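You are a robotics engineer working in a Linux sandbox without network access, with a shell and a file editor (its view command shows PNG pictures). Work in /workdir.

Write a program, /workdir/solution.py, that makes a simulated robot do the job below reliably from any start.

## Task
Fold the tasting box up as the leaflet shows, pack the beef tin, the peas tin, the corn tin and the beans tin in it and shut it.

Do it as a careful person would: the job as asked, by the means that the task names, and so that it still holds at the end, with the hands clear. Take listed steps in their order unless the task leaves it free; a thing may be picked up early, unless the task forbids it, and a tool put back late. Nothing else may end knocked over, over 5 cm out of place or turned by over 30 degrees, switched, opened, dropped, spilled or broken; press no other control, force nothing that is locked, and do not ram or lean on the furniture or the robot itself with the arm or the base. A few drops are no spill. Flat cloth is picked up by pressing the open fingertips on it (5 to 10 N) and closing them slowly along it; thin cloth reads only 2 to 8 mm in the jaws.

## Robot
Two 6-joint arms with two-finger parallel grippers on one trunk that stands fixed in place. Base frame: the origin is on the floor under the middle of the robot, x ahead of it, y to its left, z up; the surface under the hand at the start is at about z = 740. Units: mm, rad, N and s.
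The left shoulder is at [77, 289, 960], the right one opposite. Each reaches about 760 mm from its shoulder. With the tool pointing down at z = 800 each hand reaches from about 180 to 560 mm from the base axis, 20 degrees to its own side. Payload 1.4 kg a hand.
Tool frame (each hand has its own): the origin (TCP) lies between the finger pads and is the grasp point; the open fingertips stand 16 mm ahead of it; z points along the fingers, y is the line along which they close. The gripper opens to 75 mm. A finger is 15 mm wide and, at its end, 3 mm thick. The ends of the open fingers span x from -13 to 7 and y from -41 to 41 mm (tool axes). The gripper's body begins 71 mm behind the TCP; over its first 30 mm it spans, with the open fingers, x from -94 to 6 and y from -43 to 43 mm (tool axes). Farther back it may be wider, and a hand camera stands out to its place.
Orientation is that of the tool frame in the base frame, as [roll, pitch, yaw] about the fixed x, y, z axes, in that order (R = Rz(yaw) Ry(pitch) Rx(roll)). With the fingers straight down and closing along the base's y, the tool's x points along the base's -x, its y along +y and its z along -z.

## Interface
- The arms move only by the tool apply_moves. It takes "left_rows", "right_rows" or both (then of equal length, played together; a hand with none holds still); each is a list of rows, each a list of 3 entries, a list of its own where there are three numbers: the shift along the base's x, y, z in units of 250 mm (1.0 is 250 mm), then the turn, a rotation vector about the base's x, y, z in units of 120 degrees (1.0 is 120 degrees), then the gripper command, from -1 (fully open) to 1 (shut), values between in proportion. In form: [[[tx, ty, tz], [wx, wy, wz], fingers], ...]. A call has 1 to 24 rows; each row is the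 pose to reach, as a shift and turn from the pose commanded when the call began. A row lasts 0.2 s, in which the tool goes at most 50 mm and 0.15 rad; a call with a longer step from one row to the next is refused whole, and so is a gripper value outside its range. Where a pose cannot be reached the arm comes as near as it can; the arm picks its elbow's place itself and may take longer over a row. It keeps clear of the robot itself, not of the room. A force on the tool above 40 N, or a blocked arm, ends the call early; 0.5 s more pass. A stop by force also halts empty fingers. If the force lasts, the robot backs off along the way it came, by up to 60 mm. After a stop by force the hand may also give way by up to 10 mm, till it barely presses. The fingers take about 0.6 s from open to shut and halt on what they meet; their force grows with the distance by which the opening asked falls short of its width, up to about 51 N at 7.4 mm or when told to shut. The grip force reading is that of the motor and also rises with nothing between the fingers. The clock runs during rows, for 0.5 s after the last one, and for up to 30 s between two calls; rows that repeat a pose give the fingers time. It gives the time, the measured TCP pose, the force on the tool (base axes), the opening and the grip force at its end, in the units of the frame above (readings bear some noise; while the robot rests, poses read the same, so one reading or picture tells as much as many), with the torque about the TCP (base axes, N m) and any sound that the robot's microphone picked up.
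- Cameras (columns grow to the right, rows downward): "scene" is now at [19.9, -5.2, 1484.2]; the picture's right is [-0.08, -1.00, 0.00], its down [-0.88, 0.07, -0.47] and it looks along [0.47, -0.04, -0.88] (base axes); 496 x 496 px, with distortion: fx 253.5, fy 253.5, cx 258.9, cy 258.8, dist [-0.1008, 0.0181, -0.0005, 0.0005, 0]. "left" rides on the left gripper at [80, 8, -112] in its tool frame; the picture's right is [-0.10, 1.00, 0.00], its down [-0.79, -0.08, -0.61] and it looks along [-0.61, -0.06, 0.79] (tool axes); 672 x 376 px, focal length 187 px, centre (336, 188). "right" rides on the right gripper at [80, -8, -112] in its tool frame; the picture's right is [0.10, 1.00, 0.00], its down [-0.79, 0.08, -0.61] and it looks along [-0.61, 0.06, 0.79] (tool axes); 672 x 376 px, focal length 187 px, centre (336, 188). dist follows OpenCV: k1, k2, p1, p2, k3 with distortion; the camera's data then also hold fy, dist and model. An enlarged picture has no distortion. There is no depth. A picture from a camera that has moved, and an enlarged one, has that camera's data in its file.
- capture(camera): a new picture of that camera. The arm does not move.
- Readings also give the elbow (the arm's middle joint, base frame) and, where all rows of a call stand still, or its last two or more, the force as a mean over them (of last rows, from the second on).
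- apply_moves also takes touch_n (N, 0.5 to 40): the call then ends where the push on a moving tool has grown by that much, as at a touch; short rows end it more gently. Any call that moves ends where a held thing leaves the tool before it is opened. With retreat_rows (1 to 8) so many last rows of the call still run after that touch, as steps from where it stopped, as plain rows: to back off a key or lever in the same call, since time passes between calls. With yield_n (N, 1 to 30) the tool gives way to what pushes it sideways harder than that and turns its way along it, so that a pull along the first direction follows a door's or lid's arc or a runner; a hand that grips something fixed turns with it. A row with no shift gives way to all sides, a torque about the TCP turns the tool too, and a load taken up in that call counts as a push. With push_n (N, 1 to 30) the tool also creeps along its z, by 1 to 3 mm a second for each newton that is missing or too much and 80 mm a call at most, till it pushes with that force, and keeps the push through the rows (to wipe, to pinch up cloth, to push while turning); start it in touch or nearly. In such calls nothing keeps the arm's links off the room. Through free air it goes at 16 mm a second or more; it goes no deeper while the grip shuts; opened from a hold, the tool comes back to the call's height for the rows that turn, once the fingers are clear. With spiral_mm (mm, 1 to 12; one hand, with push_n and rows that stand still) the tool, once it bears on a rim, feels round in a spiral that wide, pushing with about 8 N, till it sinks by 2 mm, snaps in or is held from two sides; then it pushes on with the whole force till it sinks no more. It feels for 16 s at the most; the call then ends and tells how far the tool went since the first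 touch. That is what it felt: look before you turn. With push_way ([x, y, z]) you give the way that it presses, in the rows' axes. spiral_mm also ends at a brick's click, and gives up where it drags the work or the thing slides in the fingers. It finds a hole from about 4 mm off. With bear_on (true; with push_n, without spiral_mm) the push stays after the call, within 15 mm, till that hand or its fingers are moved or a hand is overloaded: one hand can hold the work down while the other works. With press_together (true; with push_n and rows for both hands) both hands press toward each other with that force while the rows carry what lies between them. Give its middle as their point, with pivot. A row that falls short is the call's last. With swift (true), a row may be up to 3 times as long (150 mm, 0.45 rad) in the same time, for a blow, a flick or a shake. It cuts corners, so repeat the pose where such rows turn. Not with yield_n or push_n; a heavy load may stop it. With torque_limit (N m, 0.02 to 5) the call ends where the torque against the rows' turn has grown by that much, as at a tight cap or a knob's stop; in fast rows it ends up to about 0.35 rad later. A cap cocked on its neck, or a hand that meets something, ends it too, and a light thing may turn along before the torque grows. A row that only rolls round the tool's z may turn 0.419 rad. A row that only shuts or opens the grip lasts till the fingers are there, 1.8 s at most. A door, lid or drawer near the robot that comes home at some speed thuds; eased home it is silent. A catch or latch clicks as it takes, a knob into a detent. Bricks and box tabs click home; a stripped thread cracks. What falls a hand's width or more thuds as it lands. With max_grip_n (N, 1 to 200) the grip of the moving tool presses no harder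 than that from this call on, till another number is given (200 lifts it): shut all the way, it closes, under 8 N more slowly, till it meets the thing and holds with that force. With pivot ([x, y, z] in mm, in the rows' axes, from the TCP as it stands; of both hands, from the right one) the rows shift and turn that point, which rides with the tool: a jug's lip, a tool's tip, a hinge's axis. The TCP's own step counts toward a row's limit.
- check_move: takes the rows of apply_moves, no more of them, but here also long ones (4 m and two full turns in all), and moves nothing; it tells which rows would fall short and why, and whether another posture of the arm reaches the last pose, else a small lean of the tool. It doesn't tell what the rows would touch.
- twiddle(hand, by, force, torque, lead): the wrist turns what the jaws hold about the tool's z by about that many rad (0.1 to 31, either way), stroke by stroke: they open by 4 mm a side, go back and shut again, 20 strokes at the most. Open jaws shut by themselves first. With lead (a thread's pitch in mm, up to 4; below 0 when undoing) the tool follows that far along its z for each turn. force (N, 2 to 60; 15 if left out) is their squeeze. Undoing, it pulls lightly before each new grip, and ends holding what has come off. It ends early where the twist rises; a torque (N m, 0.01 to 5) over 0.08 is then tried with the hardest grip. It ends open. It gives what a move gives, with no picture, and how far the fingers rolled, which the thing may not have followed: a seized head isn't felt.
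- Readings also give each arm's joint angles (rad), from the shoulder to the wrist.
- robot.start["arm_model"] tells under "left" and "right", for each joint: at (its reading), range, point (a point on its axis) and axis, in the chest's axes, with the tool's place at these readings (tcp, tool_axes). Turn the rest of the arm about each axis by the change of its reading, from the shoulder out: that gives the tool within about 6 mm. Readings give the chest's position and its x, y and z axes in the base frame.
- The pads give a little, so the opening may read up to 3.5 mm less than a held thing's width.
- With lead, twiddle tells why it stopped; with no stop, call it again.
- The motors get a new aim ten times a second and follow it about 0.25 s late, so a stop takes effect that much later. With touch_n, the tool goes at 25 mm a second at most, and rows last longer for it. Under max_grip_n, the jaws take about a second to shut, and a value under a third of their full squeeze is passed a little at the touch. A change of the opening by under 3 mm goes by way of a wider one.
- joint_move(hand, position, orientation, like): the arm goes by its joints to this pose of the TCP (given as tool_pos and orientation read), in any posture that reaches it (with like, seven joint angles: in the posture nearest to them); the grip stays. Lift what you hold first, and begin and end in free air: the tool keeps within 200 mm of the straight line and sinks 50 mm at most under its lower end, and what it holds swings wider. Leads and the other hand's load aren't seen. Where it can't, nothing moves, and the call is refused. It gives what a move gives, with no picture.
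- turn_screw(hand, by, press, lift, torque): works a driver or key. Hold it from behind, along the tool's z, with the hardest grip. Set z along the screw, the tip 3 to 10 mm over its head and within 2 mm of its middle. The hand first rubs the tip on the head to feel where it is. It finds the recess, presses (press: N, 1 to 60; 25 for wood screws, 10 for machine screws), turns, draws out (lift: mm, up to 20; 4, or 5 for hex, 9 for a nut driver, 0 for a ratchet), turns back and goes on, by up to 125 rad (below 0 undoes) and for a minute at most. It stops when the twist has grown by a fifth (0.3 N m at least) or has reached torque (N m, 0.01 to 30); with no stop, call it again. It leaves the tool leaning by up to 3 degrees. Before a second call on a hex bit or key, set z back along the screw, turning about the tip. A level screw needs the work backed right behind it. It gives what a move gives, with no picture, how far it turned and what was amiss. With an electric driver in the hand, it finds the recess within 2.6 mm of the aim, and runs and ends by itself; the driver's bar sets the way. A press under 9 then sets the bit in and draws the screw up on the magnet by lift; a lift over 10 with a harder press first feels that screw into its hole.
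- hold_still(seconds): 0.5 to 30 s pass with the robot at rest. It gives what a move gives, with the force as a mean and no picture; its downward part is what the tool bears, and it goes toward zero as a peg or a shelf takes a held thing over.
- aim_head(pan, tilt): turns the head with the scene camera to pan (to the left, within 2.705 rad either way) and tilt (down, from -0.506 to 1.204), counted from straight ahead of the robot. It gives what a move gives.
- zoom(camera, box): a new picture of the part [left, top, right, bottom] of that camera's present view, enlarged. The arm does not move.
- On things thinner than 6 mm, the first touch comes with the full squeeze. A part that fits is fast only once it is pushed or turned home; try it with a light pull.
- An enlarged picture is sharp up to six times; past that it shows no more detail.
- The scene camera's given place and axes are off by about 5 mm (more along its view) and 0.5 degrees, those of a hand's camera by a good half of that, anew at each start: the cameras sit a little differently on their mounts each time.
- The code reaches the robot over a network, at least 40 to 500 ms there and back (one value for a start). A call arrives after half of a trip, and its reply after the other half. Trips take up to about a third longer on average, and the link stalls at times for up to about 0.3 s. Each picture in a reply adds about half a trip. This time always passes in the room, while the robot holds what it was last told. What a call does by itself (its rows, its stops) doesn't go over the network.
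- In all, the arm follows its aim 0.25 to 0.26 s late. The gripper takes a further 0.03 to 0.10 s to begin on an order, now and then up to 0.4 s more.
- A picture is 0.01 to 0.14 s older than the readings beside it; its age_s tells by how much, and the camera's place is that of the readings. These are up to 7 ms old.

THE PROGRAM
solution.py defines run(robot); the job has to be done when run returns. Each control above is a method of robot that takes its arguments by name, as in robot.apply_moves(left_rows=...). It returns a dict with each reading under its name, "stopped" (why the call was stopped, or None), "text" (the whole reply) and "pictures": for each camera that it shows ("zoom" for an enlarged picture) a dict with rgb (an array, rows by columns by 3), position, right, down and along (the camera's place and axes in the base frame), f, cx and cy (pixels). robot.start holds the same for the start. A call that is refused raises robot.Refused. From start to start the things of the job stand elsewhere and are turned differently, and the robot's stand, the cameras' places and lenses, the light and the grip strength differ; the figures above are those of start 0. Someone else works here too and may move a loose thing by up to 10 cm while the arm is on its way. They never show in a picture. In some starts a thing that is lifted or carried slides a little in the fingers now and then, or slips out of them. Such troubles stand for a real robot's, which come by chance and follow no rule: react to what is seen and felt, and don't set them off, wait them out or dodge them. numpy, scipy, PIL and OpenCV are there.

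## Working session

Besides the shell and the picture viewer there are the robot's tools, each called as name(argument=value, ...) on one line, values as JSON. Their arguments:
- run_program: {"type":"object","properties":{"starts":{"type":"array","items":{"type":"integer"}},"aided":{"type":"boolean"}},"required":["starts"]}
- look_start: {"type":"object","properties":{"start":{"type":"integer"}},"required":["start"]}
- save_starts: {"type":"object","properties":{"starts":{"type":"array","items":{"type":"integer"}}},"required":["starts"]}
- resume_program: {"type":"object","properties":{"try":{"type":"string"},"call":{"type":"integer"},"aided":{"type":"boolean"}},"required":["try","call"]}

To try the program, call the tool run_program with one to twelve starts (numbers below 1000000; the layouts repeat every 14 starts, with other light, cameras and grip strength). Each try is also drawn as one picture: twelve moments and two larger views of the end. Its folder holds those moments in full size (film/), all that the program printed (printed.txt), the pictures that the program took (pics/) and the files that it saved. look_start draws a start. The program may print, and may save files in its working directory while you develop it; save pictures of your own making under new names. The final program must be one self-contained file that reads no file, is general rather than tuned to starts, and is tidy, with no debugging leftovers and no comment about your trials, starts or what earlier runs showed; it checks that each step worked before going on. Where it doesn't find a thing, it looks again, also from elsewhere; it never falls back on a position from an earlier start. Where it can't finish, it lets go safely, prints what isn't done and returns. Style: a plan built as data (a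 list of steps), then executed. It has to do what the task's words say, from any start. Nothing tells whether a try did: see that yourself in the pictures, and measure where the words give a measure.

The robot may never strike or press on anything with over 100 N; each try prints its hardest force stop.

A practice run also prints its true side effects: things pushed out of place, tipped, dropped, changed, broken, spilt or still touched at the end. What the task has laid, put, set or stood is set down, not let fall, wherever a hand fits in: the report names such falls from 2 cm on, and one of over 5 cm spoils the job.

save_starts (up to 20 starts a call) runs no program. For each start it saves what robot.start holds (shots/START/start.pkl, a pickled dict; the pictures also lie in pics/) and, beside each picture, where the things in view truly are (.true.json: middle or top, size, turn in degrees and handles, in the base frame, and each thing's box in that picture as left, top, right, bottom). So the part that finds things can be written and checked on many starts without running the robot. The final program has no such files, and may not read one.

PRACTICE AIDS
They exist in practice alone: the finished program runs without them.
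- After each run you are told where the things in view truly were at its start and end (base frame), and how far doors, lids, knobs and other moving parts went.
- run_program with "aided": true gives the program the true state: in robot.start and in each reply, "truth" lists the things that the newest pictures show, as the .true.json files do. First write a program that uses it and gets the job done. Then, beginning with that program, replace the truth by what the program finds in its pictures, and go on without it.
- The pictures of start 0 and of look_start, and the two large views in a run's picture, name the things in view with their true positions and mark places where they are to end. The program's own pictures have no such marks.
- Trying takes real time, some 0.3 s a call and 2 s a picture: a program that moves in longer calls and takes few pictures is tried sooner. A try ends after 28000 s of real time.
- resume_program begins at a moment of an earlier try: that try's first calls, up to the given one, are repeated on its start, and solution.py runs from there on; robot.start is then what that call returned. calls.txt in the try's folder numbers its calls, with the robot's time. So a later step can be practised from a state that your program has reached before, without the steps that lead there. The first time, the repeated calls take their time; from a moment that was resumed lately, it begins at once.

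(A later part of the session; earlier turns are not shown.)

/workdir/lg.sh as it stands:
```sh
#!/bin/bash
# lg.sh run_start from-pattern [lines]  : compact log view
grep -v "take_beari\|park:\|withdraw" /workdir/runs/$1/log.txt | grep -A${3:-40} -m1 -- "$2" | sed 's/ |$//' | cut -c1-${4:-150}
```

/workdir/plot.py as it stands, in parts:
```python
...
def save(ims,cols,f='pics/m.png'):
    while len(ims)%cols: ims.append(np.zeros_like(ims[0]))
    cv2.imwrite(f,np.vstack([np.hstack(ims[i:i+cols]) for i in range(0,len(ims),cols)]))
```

View /workdir/v.png

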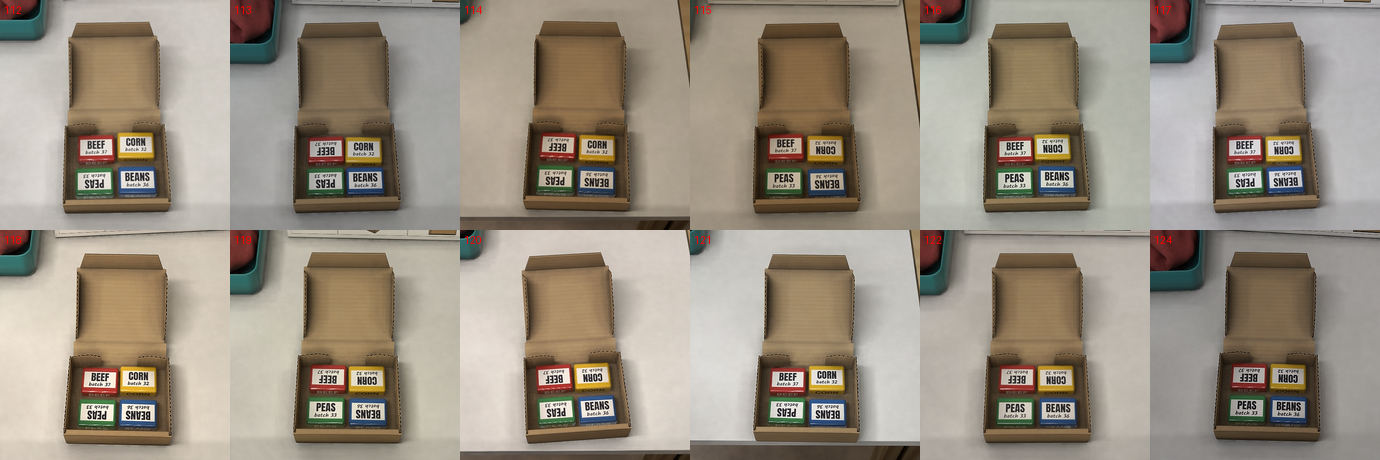

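View /workdir/v2.png

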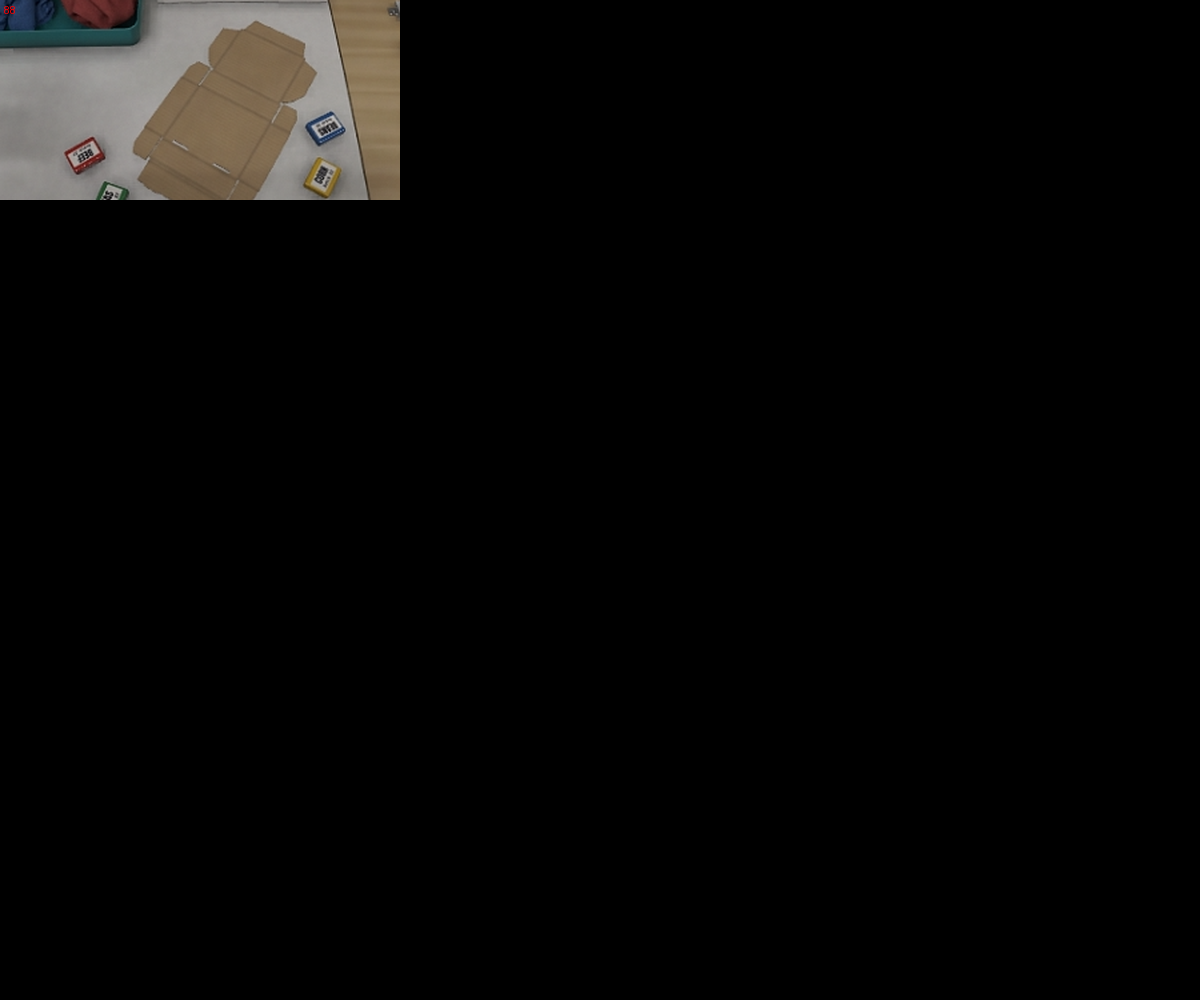

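```bash
cd /workdir; python3 - <<'EOF'
from PIL import Image, ImageDraw
ns=(97,162,184,205,225,247,267,288,289,293)
im=Image.new('RGB',(260*5,260*2))
for i,n in enumerate(ns): im.paste(Image.open('runs/091_start124/pics/%03d_zoom.png'%n).resize((260,260),Image.LANCZOS),(260*(i%5),260*(i//5))); ImageDraw.Draw(im).text((260*(i%5)+4,260*(i//5)+4),str(n),fill='red')
im.save('v2.png')
EOF
for r in 081_start68 083_start82; do echo $r; ./lg.sh $r "=== fold up the right side" 120 150 | grep "SEE\|slide:" | tail -22 | head -16; done
```

```text
081_start68
[210] slide:965 l p[-156,-8,-1] e[13,7,0] F[5,5,9] o0 r p[21,97,3] e[13,-15,1] F[6,-7,7] o0 | box[416,-12,-10]
[212] slide:971 l p[-158,-4,51] e[1,5,-8] F[0,0,-2] o0 r p[14,101,50] e[-3,1,-12] F[0,1,-1] o0
[217] SEE [414.2,-8.5,-10.2] d[-1.8,3.5,-0.2] mis0.7 RS=0/0 4s
[223] slide:956 l p[-106,0,18] e[-1,0,3] F[0,0,2] o0
[225] slide:956 l p[-105,1,16] e[0,1,3] F[0,0,2] o0
[227] slide:957 l p[-105,0,5] e[0,0,3] F[0,-1,2] o0
[229] slide:958 l p[-105,0,-2] e[0,0,-4] F[-2,-3,6] o0
[231] slide:958 l p[-105,0,-2] e[0,0,0] F[-2,-4,8] o0
[233] slide:956 r p[106,-1,17] e[1,-1,2] F[-1,-1,1] o0
[235] slide:956 r p[105,-1,14] e[1,-2,1] F[1,-3,2] o0
[237] slide:957 r p[105,0,4] e[1,-1,2] F[0,0,1] o0
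[239] slide:958 r p[105,-1,2] e[1,-2,0] F[0,0,8] o0
[241] slide:965 l p[-110,0,-2] e[5,3,0] F[2,3,9] o0 r p[99,18,3] e[7,-16,1] F[2,-7,5] o0 | box[420,-11,-8]
[243] slide:965 l p[-112,-1,-1] e[6,5,0] F[3,5,8] o0 r p[95,27,3] e[9,-19,1] F[3,-9,7] o0 | box[423,-9,-6]
[245] slide:965 l p[-113,-1,-1] e[7,6,0] F[3,5,9] o0 r p[92,33,3] e[9,-19,1] F[4,-8,7] o0
[247] slide:971 l p[-111,2,50] e[3,5,-8] F[-1,-1,-1] o0 r p[86,41,51] e[-4,4,-12] F[0,0,-2] o0
083_start82
[169] slide:965 l p[-108,1,-1] e[5,2,0] F[3,4,9] o0 r p[101,17,2] e[6,-14,0] F[3,-7,6] o0 | box[420,-10,-8]
[170] slide:965 l p[-109,0,0] e[8,3,1] F[1,-4,4] o0 r p[98,26,2] e[8,-17,1] F[2,-7,7] o0
[171] slide:965 l p[-109,0,-1] e[10,4,0] F[4,3,9] o0 r p[97,28,2] e[9,-19,0] F[4,-7,6] o0 | box[422,-10,-8]
[172] slide:971 l p[-108,5,51] e[3,6,-8] F[1,0,0] o0 r p[93,36,51] e[-2,4,-10] F[-1,1,-1] o0
[176] SEE [419.2,-5.0,-7.6] d[-2.8,5.0,0.4] mis0.7 RS=0/0 3s
[179] slide:956 l p[-105,-1,17] e[0,-1,2] F[1,-2,1] o0
[180] slide:956 l p[-105,1,16] e[0,0,2] F[0,-1,2] o0
[181] slide:957 l p[-105,-1,5] e[0,-2,3] F[0,-1,1] o0
[182] slide:958 l p[-105,-1,-1] e[0,-2,-3] F[-1,-2,8] o0
[183] slide:958 l p[-105,-1,-1] e[0,0,0] F[-1,-3,7] o0
[184] slide:956 r p[104,-1,17] e[-1,-1,2] F[0,0,2] o0
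[185] slide:956 r p[105,-1,16] e[-1,-1,2] F[1,-1,2] o0
[186] slide:957 r p[105,0,5] e[-1,-1,2] F[1,-1,2] o0
[187] slide:958 r p[105,-1,2] e[-1,-2,-1] F[0,-2,8] o0
[188] slide:965 l p[-107,-1,-1] e[4,2,0] F[3,4,9] o0 r p[103,11,2] e[6,-14,0] F[2,-6,5] o0
[189] slide:965 l p[-108,-1,-1] e[6,4,0] F[4,4,9] o0 r p[100,19,2] e[7,-17,1] F[3,-7,6] o0 | box[424,-8,-6]
```

View /workdir/v2.png

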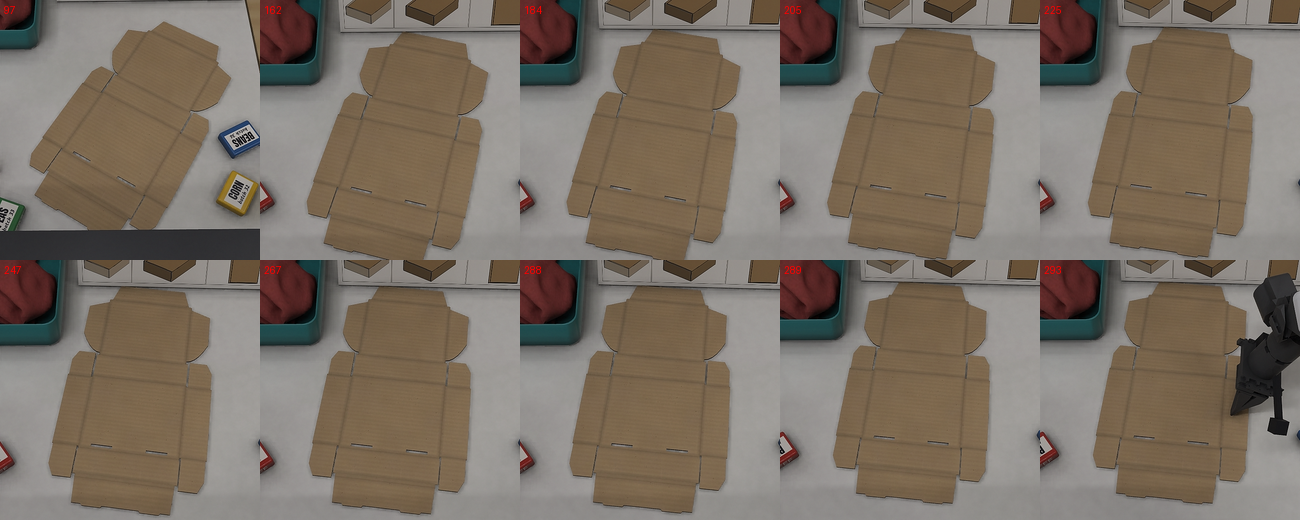

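run_program(starts=[1005,1007,2003,2005,3005,4002,5003,6010,7008,8014,90013,500003])

```text
start 1005: the program ran to its end; ended at 1223 s after 728 calls; force stops 0; side effects: none; picture: runs/092_start1005/film.png
truly, at the start (base frame, mm): tasting box middle [395.0, 39.0, 741.0], turned -82.0 degrees; beef tin middle [345.0, 294.0, 750.0], turned 150.0 degrees; tasting box inside top [397.0, 39.0, 743.0], turned -82.0 degrees; peas tin middle [326.0, 390.0, 750.0], turned -31.0 degrees; corn tin middle [266.0, -169.0, 750.0], turned -110.0 degrees; beans tin middle [465.0, -142.0, 750.0], turned 1.0 degrees; tasting box left side middle [380.0, 148.0, 741.0], turned to 0.0 degrees (shut 90.0, open 0.0); tasting box left front ear middle [281.0, 134.0, 741.0], turned to -0.0 degrees (shut 90.0, open 0.0); tasting box left back ear middle [477.0, 161.0, 741.0], turned to 0.0 degrees (shut 90.0, open 0.0); tasting box right front ear middle [311.0, -84.0, 741.0], turned to -0.0 degrees (shut 90.0, open 0.0); tasting box wall top middle [272.0, 22.0, 741.0], turned to -0.0 degrees (shut 90.0, open 0.0); tasting box inner wall middle [245.0, 19.0, 741.0], turned to 0.0 degrees (shut 90.0, open 0.0); tasting box front wall middle [298.0, 26.0, 741.0], turned to -0.0 degrees (shut 90.0, open 0.0); tasting box right side middle [410.0, -70.0, 741.0], turned to 0.0 degrees (shut 90.0, open 0.0); tasting box back wall middle [492.0, 52.0, 741.0], turned to -0.0 degrees (shut 90.0, open 0.0); tasting box left lid wing middle [573.0, 164.0, 741.0], turned to 0.0 degrees (shut 90.0, open 0.0)
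truly, at the end (base frame, mm): tasting box middle [350.0, -10.0, 741.0], turned -91.0 degrees; beef tin middle [388.0, 25.0, 753.0], turned 89.0 degrees; tasting box inside top [351.0, -10.0, 743.0], turned -91.0 degrees; peas tin middle [325.0, 30.0, 753.0], turned -92.0 degrees; cup bracket middle [559.0, -555.0, 744.0], turned -90.0 degrees; tasting box right side middle [348.0, -97.0, 765.0], turned to 89.4 degrees (shut 90.0, open 0.0); tasting box right lid wing middle [353.0, -92.0, 769.0], turned to 91.0 degrees (shut 90.0, open 0.0); catch beaker middle [616.0, -440.0, 779.0], turned -90.0 degrees; tasting box left side middle [351.0, 77.0, 765.0], turned to 89.4 degrees (shut 90.0, open 0.0); tasting box right front ear middle [278.0, -66.0, 765.0], turned to 89.6 degrees (shut 90.0, open 0.0); tasting box left lid wing middle [355.0, 70.0, 769.0], turned to 98.4 degrees (shut 90.0, open 0.0); tasting box left front ear middle [280.0, 49.0, 765.0], turned to 89.6 degrees (shut 90.0, open 0.0); tasting box right back ear middle [420.0, -71.0, 765.0], turned to 89.5 degrees (shut 90.0, open 0.0)
truly, parts that move: tasting box left side turns from 90 (shut) to 0 (open) degrees: 0 at the start, -0.1 to 149.6 on the way, 89.4 at the end; tasting box left front ear turns from 90 (shut) to 0 (open) degrees: -0 at the start, -37.8 to 132.4 on the way, 89.6 at the end; tasting box left back ear turns from 90 (shut) to 0 (open) degrees: 0 at the start, -37.8 to 172 on the way, 89.3 at the end; tasting box right front ear turns from 90 (shut) to 0 (open) degrees: -0 at the start, -29.3 to 134.2 on the way, 89.6 at the end; tasting box wall top turns from 90 (shut) to 0 (open) degrees: -0 at the start, -0 to 93.3 on the way, 87.6 at the end; tasting box inner wall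 turns from 90 (shut) to 0 (open) degrees: 0 at the start, 0 to 108.7 on the way, 91.6 at the end; tasting box front wall turns from 90 (shut) to 0 (open) degrees: -0 at the start, -0 to 90.7 on the way, 89.4 at the end; tasting box right side turns from 90 (shut) to 0 (open) degrees: 0 at the start, 0 to 147.4 on the way, 89.4 at the end
The box is folded, packed and shut.

start 1007: the program ran to its end; ended at 1319 s after 759 calls; force stops 0; side effects: none; picture: runs/092_start1007/film.png
truly, at the start (base frame, mm): tasting box middle [389.0, 119.0, 741.0], turned -105.0 degrees; beef tin middle [508.0, 312.0, 750.0], turned 40.0 degrees; tasting box inside top [391.0, 119.0, 743.0], turned -105.0 degrees; peas tin middle [366.0, 428.0, 750.0], turned -174.0 degrees; corn tin middle [270.0, -156.0, 750.0], turned 98.0 degrees; beans tin middle [354.0, -122.0, 750.0], turned 0.0 degrees; tasting box left front ear middle [320.0, 251.0, 741.0], turned to -0.0 degrees (shut 90.0, open 0.0); tasting box right front ear middle [265.0, 38.0, 741.0], turned to -0.0 degrees (shut 90.0, open 0.0); tasting box right side middle [361.0, 12.0, 741.0], turned to 0.0 degrees (shut 90.0, open 0.0); tasting box left side middle [417.0, 226.0, 741.0], turned to 0.0 degrees (shut 90.0, open 0.0); tasting box front wall middle [295.0, 144.0, 741.0], turned to -0.0 degrees (shut 90.0, open 0.0); tasting box wall top middle [269.0, 151.0, 741.0], turned to -0.0 degrees (shut 90.0, open 0.0); tasting box inner wall middle [243.0, 157.0, 741.0], turned to 0.0 degrees (shut 90.0, open 0.0); tasting box right back ear middle [455.0, -12.0, 741.0], turned to 0.0 degrees (shut 90.0, open 0.0); tasting box left back ear middle [511.0, 201.0, 741.0], turned to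 0.0 degrees (shut 90.0, open 0.0); tasting box back wall middle [484.0, 94.0, 741.0], turned to -0.0 degrees (shut 90.0, open 0.0)
truly, at the end (base frame, mm): tasting box middle [341.0, -11.0, 741.0], turned -90.0 degrees; beef tin middle [383.0, 27.0, 753.0], turned -89.0 degrees; tasting box inside top [343.0, -11.0, 743.0], turned -90.0 degrees; peas tin middle [316.0, 27.0, 753.0], turned 90.0 degrees; cup bracket middle [559.0, -555.0, 744.0], turned -90.0 degrees; tasting box right side middle [341.0, -98.0, 765.0], turned to 89.2 degrees (shut 90.0, open 0.0); tasting box right lid wing middle [346.0, -93.0, 770.0], turned to 91.3 degrees (shut 90.0, open 0.0); catch beaker middle [616.0, -440.0, 779.0], turned -90.0 degrees; tasting box left side middle [341.0, 76.0, 765.0], turned to 89.2 degrees (shut 90.0, open 0.0); tasting box left lid wing middle [345.0, 68.0, 770.0], turned to 100.4 degrees (shut 90.0, open 0.0); tasting box right front ear middle [270.0, -69.0, 765.0], turned to 89.6 degrees (shut 90.0, open 0.0); tasting box left front ear middle [270.0, 46.0, 765.0], turned to 89.6 degrees (shut 90.0, open 0.0); tasting box right back ear middle [412.0, -71.0, 765.0], turned to 89.5 degrees (shut 90.0, open 0.0); tasting box left back ear middle [412.0, 49.0, 765.0], turned to 89.5 degrees (shut 90.0, open 0.0)
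truly, parts that move: tasting box left front ear turns from 90 (shut) to 0 (open) degrees: -0 at the start, -34.8 to 134.3 on the way, 89.6 at the end; tasting box right front ear turns from 90 (shut) to 0 (open) degrees: -0 at the start, -27.1 to 133.3 on the way, 89.6 at the end; tasting box right side turns from 90 (shut) to 0 (open) degrees: 0 at the start, -0.1 to 146.7 on the way, 89.2 at the end; tasting box left side turns from 90 (shut) to 0 (open) degrees: 0 at the start, 0 to 148.7 on the way, 89.2 at the end; tasting box front wall turns from 90 (shut) to 0 (open) degrees: -0 at the start, -0.1 to 90.6 on the way, 89.4 at the end; tasting box wall top turns from 90 (shut) to 0 (open) degrees: -0 at the start, -0 to 92.1 on the way, 86.1 at the end; tasting box inner wall turns from 90 (shut) to 0 (open) degrees: 0 at the start, 0 to 110.2 on the way, 93 at the end; tasting box right back ear turns from 90 (shut) to 0 (open) degrees: 0 at the start, -27.1 to 172 on the way, 89.5 at the end
The box is folded, packed and shut.

start 2003: the program ran to its end; ended at 1395 s after 796 calls; force stops 0; side effects: none; picture: runs/092_start2003/film.png
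truly, at the start (base frame, mm): tasting box middle [331.0, -46.0, 741.0], turned -88.0 degrees; beef tin middle [201.0, 180.0, 750.0], turned -178.0 degrees; tasting box inside top [333.0, -46.0, 743.0], turned -88.0 degrees; peas tin middle [455.0, 154.0, 750.0], turned 141.0 degrees; corn tin middle [505.0, -322.0, 750.0], turned -162.0 degrees; beans tin middle [352.0, -255.0, 750.0], turned 107.0 degrees; tasting box left side middle [327.0, 64.0, 741.0], turned to 0.0 degrees (shut 90.0, open 0.0); tasting box left front ear middle [227.0, 60.0, 741.0], turned to -0.0 degrees (shut 90.0, open 0.0); tasting box left back ear middle [424.0, 68.0, 741.0], turned to 0.0 degrees (shut 90.0, open 0.0); tasting box right side middle [335.0, -156.0, 741.0], turned to 0.0 degrees (shut 90.0, open 0.0); tasting box right front ear middle [235.0, -160.0, 741.0], turned to -0.0 degrees (shut 90.0, open 0.0); tasting box front wall middle [233.0, -50.0, 741.0], turned to -0.0 degrees (shut 90.0, open 0.0); tasting box back wall middle [429.0, -42.0, 741.0], turned to -0.0 degrees (shut 90.0, open 0.0); tasting box wall top middle [207.0, -51.0, 741.0], turned to -0.0 degrees (shut 90.0, open 0.0); tasting box inner wall middle [180.0, -52.0, 741.0], turned to 0.0 degrees (shut 90.0, open 0.0); tasting box left lid wing middle [521.0, 61.0, 741.0], turned to 0.0 degrees (shut 90.0, open 0.0)
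truly, at the end (base frame, mm): tasting box middle [352.0, 2.0, 741.0], turned -93.0 degrees; beef tin middle [392.0, 39.0, 753.0], turned 88.0 degrees; tasting box inside top [354.0, 2.0, 743.0], turned -93.0 degrees; peas tin middle [327.0, 41.0, 753.0], turned 86.0 degrees; corn tin middle [393.0, -34.0, 753.0], turned -94.0 degrees; catch beaker middle [566.0, -540.0, 779.0], turned -90.0 degrees; cup bracket middle [509.0, -655.0, 744.0], turned -90.0 degrees; tasting box left side middle [356.0, 89.0, 765.0], turned to 89.6 degrees (shut 90.0, open 0.0); tasting box right side middle [349.0, -84.0, 765.0], turned to 89.6 degrees (shut 90.0, open 0.0); tasting box right lid wing middle [354.0, -79.0, 768.0], turned to 91.8 degrees (shut 90.0, open 0.0); tasting box left lid wing middle [361.0, 82.0, 768.0], turned to 97.7 degrees (shut 90.0, open 0.0); tasting box left front ear middle [284.0, 63.0, 765.0], turned to 89.6 degrees (shut 90.0, open 0.0); tasting box right front ear middle [279.0, -52.0, 765.0], turned to 89.6 degrees (shut 90.0, open 0.0); tasting box right back ear middle [421.0, -61.0, 765.0], turned to 89.5 degrees (shut 90.0, open 0.0); tasting box left back ear middle [426.0, 59.0, 765.0], turned to 89.5 degrees (shut 90.0, open 0.0)
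truly, parts that move: tasting box left side turns from 90 (shut) to 0 (open) degrees: 0 at the start, 0 to 146.9 on the way, 89.6 at the end; tasting box left front ear turns from 90 (shut) to 0 (open) degrees: -0 at the start, -27.9 to 134.4 on the way, 89.6 at the end; tasting box left back ear turns from 90 (shut) to 0 (open) degrees: 0 at the start, -27.9 to 172 on the way, 89.5 at the end; tasting box right side turns from 90 (shut) to 0 (open) degrees: 0 at the start, 0 to 151.4 on the way, 89.6 at the end; tasting box right front ear turns from 90 (shut) to 0 (open) degrees: -0 at the start, -44.7 to 133.6 on the way, 89.6 at the end; tasting box front wall turns from 90 (shut) to 0 (open) degrees: -0 at the start, -0 to 90.7 on the way, 89.4 at the end; tasting box back wall turns from 90 (shut) to 0 (open) degrees: -0 at the start, -0.6 to 90.2 on the way, 87.5 at the end; tasting box wall top turns from 90 (shut) to 0 (open) degrees: -0 at the start, -0 to 98.1 on the way, 90 at the end
The box is folded, packed and shut.

start 2005: the program ran to its end; ended at 1203 s after 771 calls; force stops 0; side effects: none; picture: runs/092_start2005/film.png
truly, at the start (base frame, mm): tasting box middle [362.0, 69.0, 741.0], turned -96.0 degrees; beef tin middle [397.0, 423.0, 750.0], turned -14.0 degrees; tasting box inside top [364.0, 69.0, 743.0], turned -96.0 degrees; peas tin middle [481.0, 334.0, 750.0], turned -24.0 degrees; corn tin middle [393.0, -199.0, 750.0], turned 69.0 degrees; beans tin middle [522.0, -176.0, 750.0], turned -7.0 degrees; tasting box right front ear middle [252.0, -30.0, 741.0], turned to -0.0 degrees (shut 90.0, open 0.0); tasting box right side middle [351.0, -41.0, 741.0], turned to 0.0 degrees (shut 90.0, open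 0.0); tasting box front wall middle [265.0, 79.0, 741.0], turned to -0.0 degrees (shut 90.0, open 0.0); tasting box wall top middle [238.0, 81.0, 741.0], turned to -0.0 degrees (shut 90.0, open 0.0); tasting box inner wall middle [212.0, 84.0, 741.0], turned to -0.0 degrees (shut 90.0, open 0.0); tasting box right back ear middle [448.0, -50.0, 741.0], turned to 0.0 degrees (shut 90.0, open 0.0); tasting box left front ear middle [274.0, 188.0, 741.0], turned to -0.0 degrees (shut 90.0, open 0.0); tasting box left side middle [374.0, 178.0, 741.0], turned to 0.0 degrees (shut 90.0, open 0.0); tasting box back wall middle [460.0, 59.0, 741.0], turned to -0.0 degrees (shut 90.0, open 0.0); tasting box left back ear middle [470.0, 168.0, 741.0], turned to 0.0 degrees (shut 90.0, open 0.0)
truly, at the end (base frame, mm): tasting box middle [345.0, -7.0, 741.0], turned -90.0 degrees; beef tin middle [385.0, 28.0, 753.0], turned -91.0 degrees; peas tin middle [319.0, 31.0, 753.0], turned -90.0 degrees; beans tin middle [317.0, -47.0, 753.0], turned 89.0 degrees; cup bracket middle [559.0, -555.0, 744.0], turned -90.0 degrees; tasting box right side middle [344.0, -94.0, 765.0], turned to 89.3 degrees (shut 90.0, open 0.0); catch beaker middle [616.0, -440.0, 779.0], turned -90.0 degrees; tasting box right lid wing middle [348.0, -88.0, 770.0], turned to 91.6 degrees (shut 90.0, open 0.0); tasting box left side middle [345.0, 80.0, 765.0], turned to 89.3 degrees (shut 90.0, open 0.0); tasting box left lid wing middle [349.0, 73.0, 770.0], turned to 97.6 degrees (shut 90.0, open 0.0); tasting box right front ear middle [273.0, -64.0, 765.0], turned to 89.6 degrees (shut 90.0, open 0.0); tasting box left front ear middle [274.0, 51.0, 765.0], turned to 89.6 degrees (shut 90.0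, open 0.0); tasting box right back ear middle [415.0, -68.0, 765.0], turned to 89.5 degrees (shut 90.0, open 0.0); tasting box left back ear middle [416.0, 53.0, 765.0], turned to 89.5 degrees (shut 90.0, open 0.0)
truly, parts that move: tasting box right front ear turns from 90 (shut) to 0 (open) degrees: -0 at the start, -23.3 to 133.3 on the way, 89.6 at the end; tasting box right side turns from 90 (shut) to 0 (open) degrees: 0 at the start, -0.1 to 145.1 on the way, 89.3 at the end; tasting box front wall turns from 90 (shut) to 0 (open) degrees: -0 at the start, -0 to 90.7 on the way, 89.4 at the end; tasting box wall top turns from 90 (shut) to 0 (open) degrees: -0 at the start, -0 to 94.3 on the way, 88.4 at the end; tasting box inner wall turns from 90 (shut) to 0 (open) degrees: -0 at the start, -0 to 108.6 on the way, 90.7 at the end; tasting box right back ear turns from 90 (shut) to 0 (open) degrees: 0 at the start, -23.3 to 172 on the way, 89.5 at the end; tasting box left front ear turns from 90 (shut) to 0 (open) degrees: -0 at the start, -33.7 to 134.6 on the way, 89.6 at the end; tasting box left side turns from 90 (shut) to 0 (open) degrees: 0 at the start, 0 to 148.5 on the way, 89.3 at the end
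The box is folded, packed and shut.

start 3005: the program ran to its end; ended at 1324 s after 754 calls; force stops 0; side effects: none; picture: runs/092_start3005/film.png
truly, at the start (base frame, mm): tasting box middle [453.0, 103.0, 741.0], turned -79.0 degrees; beef tin middle [384.0, 313.0, 750.0], turned 84.0 degrees; tasting box inside top [455.0, 104.0, 743.0], turned -79.0 degrees; peas tin middle [579.0, 364.0, 750.0], turned 95.0 degrees; corn tin middle [381.0, -211.0, 750.0], turned 140.0 degrees; beans tin middle [677.0, -216.0, 750.0], turned -61.0 degrees; tasting box left front ear middle [335.0, 193.0, 741.0], turned to -0.0 degrees (shut 90.0, open 0.0); tasting box inner wall middle [305.0, 76.0, 741.0], turned to -0.0 degrees (shut 90.0, open 0.0); tasting box wall top middle [331.0, 80.0, 741.0], turned to -0.0 degrees (shut 90.0, open 0.0); tasting box front wall middle [357.0, 85.0, 741.0], turned to -0.0 degrees (shut 90.0, open 0.0); tasting box left side middle [433.0, 212.0, 741.0], turned to 0.0 degrees (shut 90.0, open 0.0); tasting box right front ear middle [375.0, -23.0, 741.0], turned to -0.0 degrees (shut 90.0, open 0.0); tasting box right side middle [473.0, -5.0, 741.0], turned to 0.0 degrees (shut 90.0, open 0.0); tasting box left back ear middle [528.0, 229.0, 741.0], turned to 0.0 degrees (shut 90.0, open 0.0); tasting box back wall middle [549.0, 121.0, 741.0], turned to -0.0 degrees (shut 90.0, open 0.0); tasting box right back ear middle [569.0, 13.0, 741.0], turned to 0.0 degrees (shut 90.0, open 0.0)
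truly, at the end (base frame, mm): tasting box middle [372.0, -7.0, 741.0], turned -91.0 degrees; beef tin middle [410.0, 26.0, 753.0], turned -91.0 degrees; tasting box inside top [374.0, -7.0, 743.0], turned -91.0 degrees; peas tin middle [347.0, 30.0, 753.0], turned -91.0 degrees; beans tin middle [344.0, -43.0, 753.0], turned 89.0 degrees; tasting box right side middle [370.0, -94.0, 765.0], turned to 89.4 degrees (shut 90.0, open 0.0); tasting box right lid wing middle [375.0, -89.0, 769.0], turned to 91.0 degrees (shut 90.0, open 0.0); tasting box left side middle [374.0, 80.0, 765.0], turned to 89.4 degrees (shut 90.0, open 0.0); tasting box right front ear middle [300.0, -63.0, 765.0], turned to 89.6 degrees (shut 90.0, open 0.0); tasting box left lid wing middle [378.0, 74.0, 769.0], turned to 92.7 degrees (shut 90.0, open 0.0); tasting box left front ear middle [302.0, 52.0, 765.0], turned to 89.6 degrees (shut 90.0, open 0.0); tasting box right back ear middle [442.0, -69.0, 765.0], turned to 89.5 degrees (shut 90.0, open 0.0)
truly, parts that move: tasting box left front ear turns from 90 (shut) to 0 (open) degrees: -0 at the start, -35.8 to 129.8 on the way, 89.6 at the end; tasting box inner wall turns from 90 (shut) to 0 (open) degrees: -0 at the start, -0 to 109.3 on the way, 91.7 at the end; tasting box wall top turns from 90 (shut) to 0 (open) degrees: -0 at the start, -0 to 94.1 on the way, 87.5 at the end; tasting box front wall turns from 90 (shut) to 0 (open) degrees: -0 at the start, -0 to 90.6 on the way, 89.4 at the end; tasting box left side turns from 90 (shut) to 0 (open) degrees: 0 at the start, -0.1 to 149.1 on the way, 89.4 at the end; tasting box right front ear turns from 90 (shut) to 0 (open) degrees: -0 at the start, -29 to 131.4 on the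 way, 89.6 at the end; tasting box right side turns from 90 (shut) to 0 (open) degrees: 0 at the start, 0 to 147.3 on the way, 89.4 at the end; tasting box left back ear turns from 90 (shut) to 0 (open) degrees: 0 at the start, -35.7 to 172 on the way, 89.3 at the end
The box is folded, packed and shut.

start 4002: the program ran to its end; ended at 1513 s after 883 calls; force stops 0; side effects: none; picture: runs/092_start4002/film.png
truly, at the start (base frame, mm): tasting box middle [359.0, -40.0, 741.0], turned -122.0 degrees; beef tin middle [302.0, 225.0, 750.0], turned 123.0 degrees; tasting box inside top [361.0, -41.0, 743.0], turned -122.0 degrees; peas tin middle [208.0, 166.0, 750.0], turned -20.0 degrees; corn tin middle [252.0, -241.0, 750.0], turned -32.0 degrees; beans tin middle [357.0, -262.0, 750.0], turned 116.0 degrees; tasting box left front ear middle [332.0, 106.0, 741.0], turned to -0.0 degrees (shut 90.0, open 0.0); tasting box wall top middle [253.0, 25.0, 741.0], turned to -0.0 degrees (shut 90.0, open 0.0); tasting box inner wall middle [231.0, 39.0, 741.0], turned to 0.0 degrees (shut 90.0, open 0.0); tasting box front wall middle [276.0, 11.0, 741.0], turned to -0.0 degrees (shut 90.0, open 0.0); tasting box left side middle [417.0, 53.0, 741.0], turned to 0.0 degrees (shut 90.0, open 0.0); tasting box right back ear middle [384.0, -185.0, 741.0], turned to 0.0 degrees (shut 90.0, open 0.0); tasting box right side middle [302.0, -134.0, 741.0], turned to 0.0 degrees (shut 90.0, open 0.0); tasting box right lid wing middle [472.0, -227.0, 741.0], turned to 0.0 degrees (shut 90.0, open 0.0); tasting box back wall middle [443.0, -92.0, 741.0], turned to -0.0 degrees (shut 90.0, open 0.0); tasting box right front ear middle [217.0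, -82.0, 741.0], turned to -0.0 degrees (shut 90.0, open 0.0)
truly, at the end (base frame, mm): tasting box middle [344.0, -4.0, 741.0], turned -94.0 degrees; beef tin middle [387.0, 27.0, 753.0], turned 85.0 degrees; tasting box inside top [346.0, -4.0, 743.0], turned -94.0 degrees; peas tin middle [323.0, 33.0, 753.0], turned -95.0 degrees; catch beaker middle [566.0, -540.0, 779.0], turned -90.0 degrees; cup bracket middle [509.0, -655.0, 744.0], turned -90.0 degrees; tasting box right side middle [337.0, -90.0, 765.0], turned to 89.6 degrees (shut 90.0, open 0.0); tasting box left side middle [350.0, 83.0, 765.0], turned to 89.6 degrees (shut 90.0, open 0.0); tasting box right lid wing middle [342.0, -86.0, 768.0], turned to 90.8 degrees (shut 90.0, open 0.0); tasting box left lid wing middle [355.0, 76.0, 768.0], turned to 94.0 degrees (shut 90.0, open 0.0); tasting box left front ear middle [278.0, 59.0, 765.0], turned to 89.6 degrees (shut 90.0, open 0.0); tasting box right front ear middle [269.0, -56.0, 765.0], turned to 89.6 degrees (shut 90.0, open 0.0); tasting box right back ear middle [410.0, -69.0, 765.0], turned to 89.5 degrees (shut 90.0, open 0.0); tasting box left back ear middle [419.0, 51.0, 765.0], turned to 89.7 degrees (shut 90.0, open 0.0)
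truly, parts that move: tasting box left front ear turns from 90 (shut) to 0 (open) degrees: -0 at the start, -28.4 to 131.2 on the way, 89.6 at the end; tasting box wall top turns from 90 (shut) to 0 (open) degrees: -0 at the start, -0 to 88.2 on the way, 83.9 at the end; tasting box inner wall turns from 90 (shut) to 0 (open) degrees: 0 at the start, 0 to 108.1 on the way, 95.2 at the end; tasting box front wall turns from 90 (shut) to 0 (open) degrees: -0 at the start, -0 to 90.7 on the way, 89.4 at the end; tasting box left side turns from 90 (shut) to 0 (open) degrees: 0 at the start, 0 to 147.2 on the way, 89.6 at the end; tasting box right back ear turns from 90 (shut) to 0 (open) degrees: 0 at the start, -45.8 to 172 on the way, 89.5 at the end; tasting box right side turns from 90 (shut) to 0 (open) degrees: 0 at the start, 0 to 151.5 on the way, 89.6 at the end; tasting box right lid wing turns from 90 (shut) to 0 (open) degrees: 0 at the start, -0.1 to 172 on the way, 90.8 at the end
fold up the right side: the box and the tins will not stay where they are slid
The box is folded, packed and shut.

start 5003: the program ran to its end; ended at 1235 s after 779 calls; force stops 0; side effects: none; picture: runs/092_start5003/film.png
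truly, at the start (base frame, mm): tasting box middle [408.0, -23.0, 741.0], turned -102.0 degrees; beef tin middle [224.0, 186.0, 750.0], turned -104.0 degrees; tasting box inside top [410.0, -23.0, 743.0], turned -102.0 degrees; peas tin middle [476.0, 233.0, 750.0], turned 138.0 degrees; corn tin middle [229.0, -258.0, 750.0], turned -36.0 degrees; beans tin middle [447.0, -228.0, 750.0], turned 74.0 degrees; tasting box left front ear middle [333.0, 106.0, 741.0], turned to -0.0 degrees (shut 90.0, open 0.0); tasting box right side middle [385.0, -131.0, 741.0], turned to 0.0 degrees (shut 90.0, open 0.0); tasting box right front ear middle [287.0, -110.0, 741.0], turned to -0.0 degrees (shut 90.0, open 0.0); tasting box wall top middle [286.0, 3.0, 741.0], turned to -0.0 degrees (shut 90.0, open 0.0); tasting box front wall middle [312.0, -2.0, 741.0], turned to -0.0 degrees (shut 90.0, open 0.0); tasting box left side middle [431.0, 85.0, 741.0], turned to 0.0 degrees (shut 90.0, open 0.0); tasting box inner wall middle [260.0, 9.0, 741.0], turned to 0.0 degrees (shut 90.0, open 0.0); tasting box right back ear middle [480.0, -151.0, 741.0], turned to 0.0 degrees (shut 90.0, open 0.0); tasting box back wall middle [504.0, -43.0, 741.0], turned to -0.0 degrees (shut 90.0, open 0.0); tasting box left back ear middle [526.0, 65.0, 741.0], turned to 0.0 degrees (shut 90.0, open 0.0)
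truly, at the end (base frame, mm): tasting box middle [343.0, 13.0, 741.0], turned -92.0 degrees; beef tin middle [386.0, 47.0, 753.0], turned -93.0 degrees; peas tin middle [321.0, 51.0, 753.0], turned 86.0 degrees; catch beaker middle [566.0, -540.0, 779.0], turned -90.0 degrees; cup bracket middle [509.0, -655.0, 744.0], turned -90.0 degrees; tasting box left side middle [346.0, 100.0, 765.0], turned to 89.2 degrees (shut 90.0, open 0.0); tasting box left lid wing middle [350.0, 94.0, 770.0], turned to 92.6 degrees (shut 90.0, open 0.0); tasting box left front ear middle [274.0, 74.0, 765.0], turned to 89.6 degrees (shut 90.0, open 0.0); tasting box right side middle [340.0, -73.0, 765.0], turned to 89.2 degrees (shut 90.0, open 0.0); tasting box right lid wing middle [344.0, -68.0, 770.0], turned to 91.3 degrees (shut 90.0, open 0.0); tasting box right front ear middle [270.0, -41.0, 765.0], turned to 89.6 degrees (shut 90.0, open 0.0); tasting box left back ear middle [416.0, 71.0, 765.0], turned to 89.5 degrees (shut 90.0, open 0.0); tasting box right back ear middle [412.0, -50.0, 765.0], turned to 89.4 degrees (shut 90.0, open 0.0); tasting box wall top middle [272.0, 16.0, 789.0], turned to 87.2 degrees (shut 90.0, open 0.0); stand leg middle [681.0, -520.0, 813.0], turned 90.0 degrees
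truly, parts that move: tasting box left front ear turns from 90 (shut) to 0 (open) degrees: -0 at the start, -36.5 to 131.9 on the way, 89.6 at the end; tasting box right side turns from 90 (shut) to 0 (open) degrees: 0 at the start, 0 to 149.3 on the way, 89.2 at the end; tasting box right front ear turns from 90 (shut) to 0 (open) degrees: -0 at the start, -36.7 to 133.5 on the way, 89.6 at the end; tasting box wall top turns from 90 (shut) to 0 (open) degrees: -0 at the start, -0 to 94.8 on the way, 87.2 at the end; tasting box front wall turns from 90 (shut) to 0 (open) degrees: -0 at the start, -0 to 90.6 on the way, 89.4 at the end; tasting box left side turns from 90 (shut) to 0 (open) degrees: 0 at the start, 0 to 149.2 on the way, 89.2 at the end; tasting box inner wall turns from 90 (shut) to 0 (open) degrees: 0 at the start, 0 to 110.5 on the way, 91.9 at the end; tasting box right back ear turns from 90 (shut) to 0 (open) degrees: 0 at the start, -36.7 to 172 on the way, 89.4 at the end
fold up the right side: the finger has found nothing to press on
The box is folded, packed and shut.

start 6010: the program ran to its end; ended at 1224 s after 783 calls; force stops 0; side effects: none; picture: runs/092_start6010/film.png
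truly, at the start (base frame, mm): tasting box middle [457.0, -46.0, 741.0], turned -125.0 degrees; beef tin middle [292.0, 147.0, 750.0], turned -72.0 degrees; tasting box inside top [459.0, -47.0, 743.0], turned -125.0 degrees; peas tin middle [520.0, 190.0, 750.0], turned 34.0 degrees; corn tin middle [252.0, -255.0, 750.0], turned 31.0 degrees; beans tin middle [458.0, -276.0, 750.0], turned -97.0 degrees; tasting box inner wall middle [333.0, 40.0, 741.0], turned to 0.0 degrees (shut 90.0, open 0.0); tasting box right side middle [394.0, -137.0, 741.0], turned to 0.0 degrees (shut 90.0, open 0.0); tasting box wall top middle [355.0, 25.0, 741.0], turned to -0.0 degrees (shut 90.0, open 0.0); tasting box front wall middle [377.0, 10.0, 741.0], turned to -0.0 degrees (shut 90.0, open 0.0); tasting box right front ear middle [312.0, -80.0, 741.0], turned to -0.0 degrees (shut 90.0, open 0.0); tasting box right back ear middle [475.0, -192.0, 741.0], turned to 0.0 degrees (shut 90.0, open 0.0); tasting box left front ear middle [438.0, 101.0, 741.0], turned to -0.0 degrees (shut 90.0, open 0.0); tasting box right lid wing middle [559.0, -238.0, 741.0], turned to 0.0 degrees (shut 90.0, open 0.0); tasting box back wall middle [538.0, -102.0, 741.0], turned to -0.0 degrees (shut 90.0, open 0.0); tasting box left side middle [520.0, 44.0, 741.0], turned to 0.0 degrees (shut 90.0, open 0.0)
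truly, at the end (base frame, mm): tasting box middle [351.0, -13.0, 741.0], turned -92.0 degrees; beef tin middle [393.0, 22.0, 753.0], turned -93.0 degrees; tasting box inside top [352.0, -13.0, 743.0], turned -92.0 degrees; peas tin middle [326.0, 27.0, 753.0], turned -92.0 degrees; tasting box right side middle [347.0, -99.0, 765.0], turned to 89.7 degrees (shut 90.0, open 0.0); tasting box right lid wing middle [352.0, -94.0, 768.0], turned to 92.2 degrees (shut 90.0, open 0.0); tasting box right front ear middle [277.0, -67.0, 765.0], turned to 89.6 degrees (shut 90.0, open 0.0); catch beaker middle [616.0, -540.0, 779.0], turned -90.0 degrees; cup bracket middle [559.0, -655.0, 744.0], turned -90.0 degrees; tasting box left side middle [354.0, 74.0, 765.0], turned to 89.5 degrees (shut 90.0, open 0.0); tasting box left lid wing middle [359.0, 68.0, 768.0], turned to 94.4 degrees (shut 90.0, open 0.0); tasting box left front ear middle [282.0, 48.0, 765.0], turned to 89.6 degrees (shut 90.0, open 0.0); tasting box right back ear middle [419.0, -76.0, 765.0], turned to 89.4 degrees (shut 90.0, open 0.0)
truly, parts that move: tasting box inner wall turns from 90 (shut) to 0 (open) degrees: 0 at the start, 0 to 104.3 on the way, 88.1 at the end; tasting box right side turns from 90 (shut) to 0 (open) degrees: 0 at the start, 0 to 154.5 on the way, 89.7 at the end; tasting box wall top turns from 90 (shut) to 0 (open) degrees: -0 at the start, -0 to 98.5 on the way, 91 at the end; tasting box front wall turns from 90 (shut) to 0 (open) degrees: -0 at the start, -0 to 90.7 on the way, 89.4 at the end; tasting box right front ear turns from 90 (shut) to 0 (open) degrees: -0 at the start, -56.6 to 135 on the way, 89.6 at the end; tasting box right back ear turns from 90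 (shut) to 0 (open) degrees: 0 at the start, -56.5 to 172 on the way, 89.4 at the end; tasting box left front ear turns from 90 (shut) to 0 (open) degrees: -0 at the start, -31.9 to 133.6 on the way, 89.6 at the end; tasting box right lid wing turns from 90 (shut) to 0 (open) degrees: 0 at the start, 0 to 172 on the way, 92.2 at the end
The box is folded, packed and shut.

start 7008: the program ran to its end; ended at 1339 s after 781 calls; force stops 0; side effects: none; picture: runs/092_start7008/film.png
truly, at the start (base frame, mm): tasting box middle [424.0, 60.0, 741.0], turned -120.0 degrees; beef tin middle [555.0, 295.0, 750.0], turned -176.0 degrees; tasting box inside top [425.0, 59.0, 743.0], turned -120.0 degrees; peas tin middle [413.0, 386.0, 750.0], turned -164.0 degrees; corn tin middle [318.0, -182.0, 750.0], turned 77.0 degrees; beans tin middle [485.0, -217.0, 750.0], turned 159.0 degrees; tasting box left front ear middle [392.0, 205.0, 741.0], turned to -0.0 degrees (shut 90.0, open 0.0); tasting box wall top middle [316.0, 122.0, 741.0], turned to -0.0 degrees (shut 90.0, open 0.0); tasting box front wall middle [339.0, 108.0, 741.0], turned to -0.0 degrees (shut 90.0, open 0.0); tasting box inner wall middle [293.0, 135.0, 741.0], turned to 0.0 degrees (shut 90.0, open 0.0); tasting box right side middle [369.0, -36.0, 741.0], turned to 0.0 degrees (shut 90.0, open 0.0); tasting box right front ear middle [283.0, 14.0, 741.0], turned to -0.0 degrees (shut 90.0, open 0.0); tasting box left side middle [479.0, 155.0, 741.0], turned to 0.0 degrees (shut 90.0, open 0.0); tasting box right back ear middle [454.0, -84.0, 741.0], turned to 0.0 degrees (shut 90.0, open 0.0); tasting box back wall middle [509.0, 11.0, 741.0], turned to -0.0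 degrees (shut 90.0, open 0.0); tasting box left back ear middle [563.0, 107.0, 741.0], turned to 0.0 degrees (shut 90.0, open 0.0)
truly, at the end (base frame, mm): tasting box middle [333.0, -13.0, 741.0], turned -88.0 degrees; beef tin middle [372.0, 23.0, 753.0], turned 92.0 degrees; tasting box inside top [335.0, -13.0, 743.0], turned -88.0 degrees; peas tin middle [307.0, 22.0, 753.0], turned 92.0 degrees; beans tin middle [311.0, -52.0, 753.0], turned -89.0 degrees; tasting box right side middle [337.0, -100.0, 765.0], turned to 89.3 degrees (shut 90.0, open 0.0); tasting box right lid wing middle [341.0, -95.0, 770.0], turned to 90.9 degrees (shut 90.0, open 0.0); tasting box right front ear middle [265.0, -74.0, 765.0], turned to 89.6 degrees (shut 90.0, open 0.0); tasting box left side middle [330.0, 73.0, 765.0], turned to 89.3 degrees (shut 90.0, open 0.0); tasting box left lid wing middle [334.0, 65.0, 770.0], turned to 101.1 degrees (shut 90.0, open 0.0); cup bracket middle [609.0, -605.0, 744.0], turned -90.0 degrees; tasting box left front ear middle [260.0, 41.0, 765.0], turned to 89.6 degrees (shut 90.0, open 0.0); tasting box right back ear middle [406.0, -71.0, 765.0], turned to 89.5 degrees (shut 90.0, open 0.0); tasting box left back ear middle [402.0, 50.0, 765.0], turned to 89.5 degrees (shut 90.0, open 0.0); tasting box wall top middle [262.0, -16.0, 789.0], turned to 89.6 degrees (shut 90.0, open 0.0); catch beaker middle [666.0, -490.0, 779.0], turned -90.0 degrees
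truly, parts that move: tasting box left front ear turns from 90 (shut) to 0 (open) degrees: -0 at the start, -41.7 to 132.5 on the way, 89.6 at the end; tasting box wall top turns from 90 (shut) to 0 (open) degrees: -0 at the start, -0 to 94.2 on the way, 89.6 at the end; tasting box front wall turns from 90 (shut) to 0 (open) degrees: -0 at the start, -0.1 to 90.6 on the way, 89.4 at the end; tasting box inner wall turns from 90 (shut) to 0 (open) degrees: 0 at the start, 0 to 102.2 on the way, 89.5 at the end; tasting box right side turns from 90 (shut) to 0 (open) degrees: 0 at the start, 0 to 149.3 on the way, 89.3 at the end; tasting box right front ear turns from 90 (shut) to 0 (open) degrees: -0 at the start, -36.3 to 132.5 on the way, 89.6 at the end; tasting box left side turns from 90 (shut) to 0 (open) degrees: 0 at the start, 0 to 150.3 on the way, 89.3 at the end; tasting box right back ear turns from 90 (shut) to 0 (open) degrees: 0 at the start, -36.3 to 172 on the way, 89.5 at the end
The box is folded, packed and shut.

start 8014: the program ran to its end; ended at 1271 s after 806 calls; force stops 0; side effects: none; picture: runs/092_start8014/film.png
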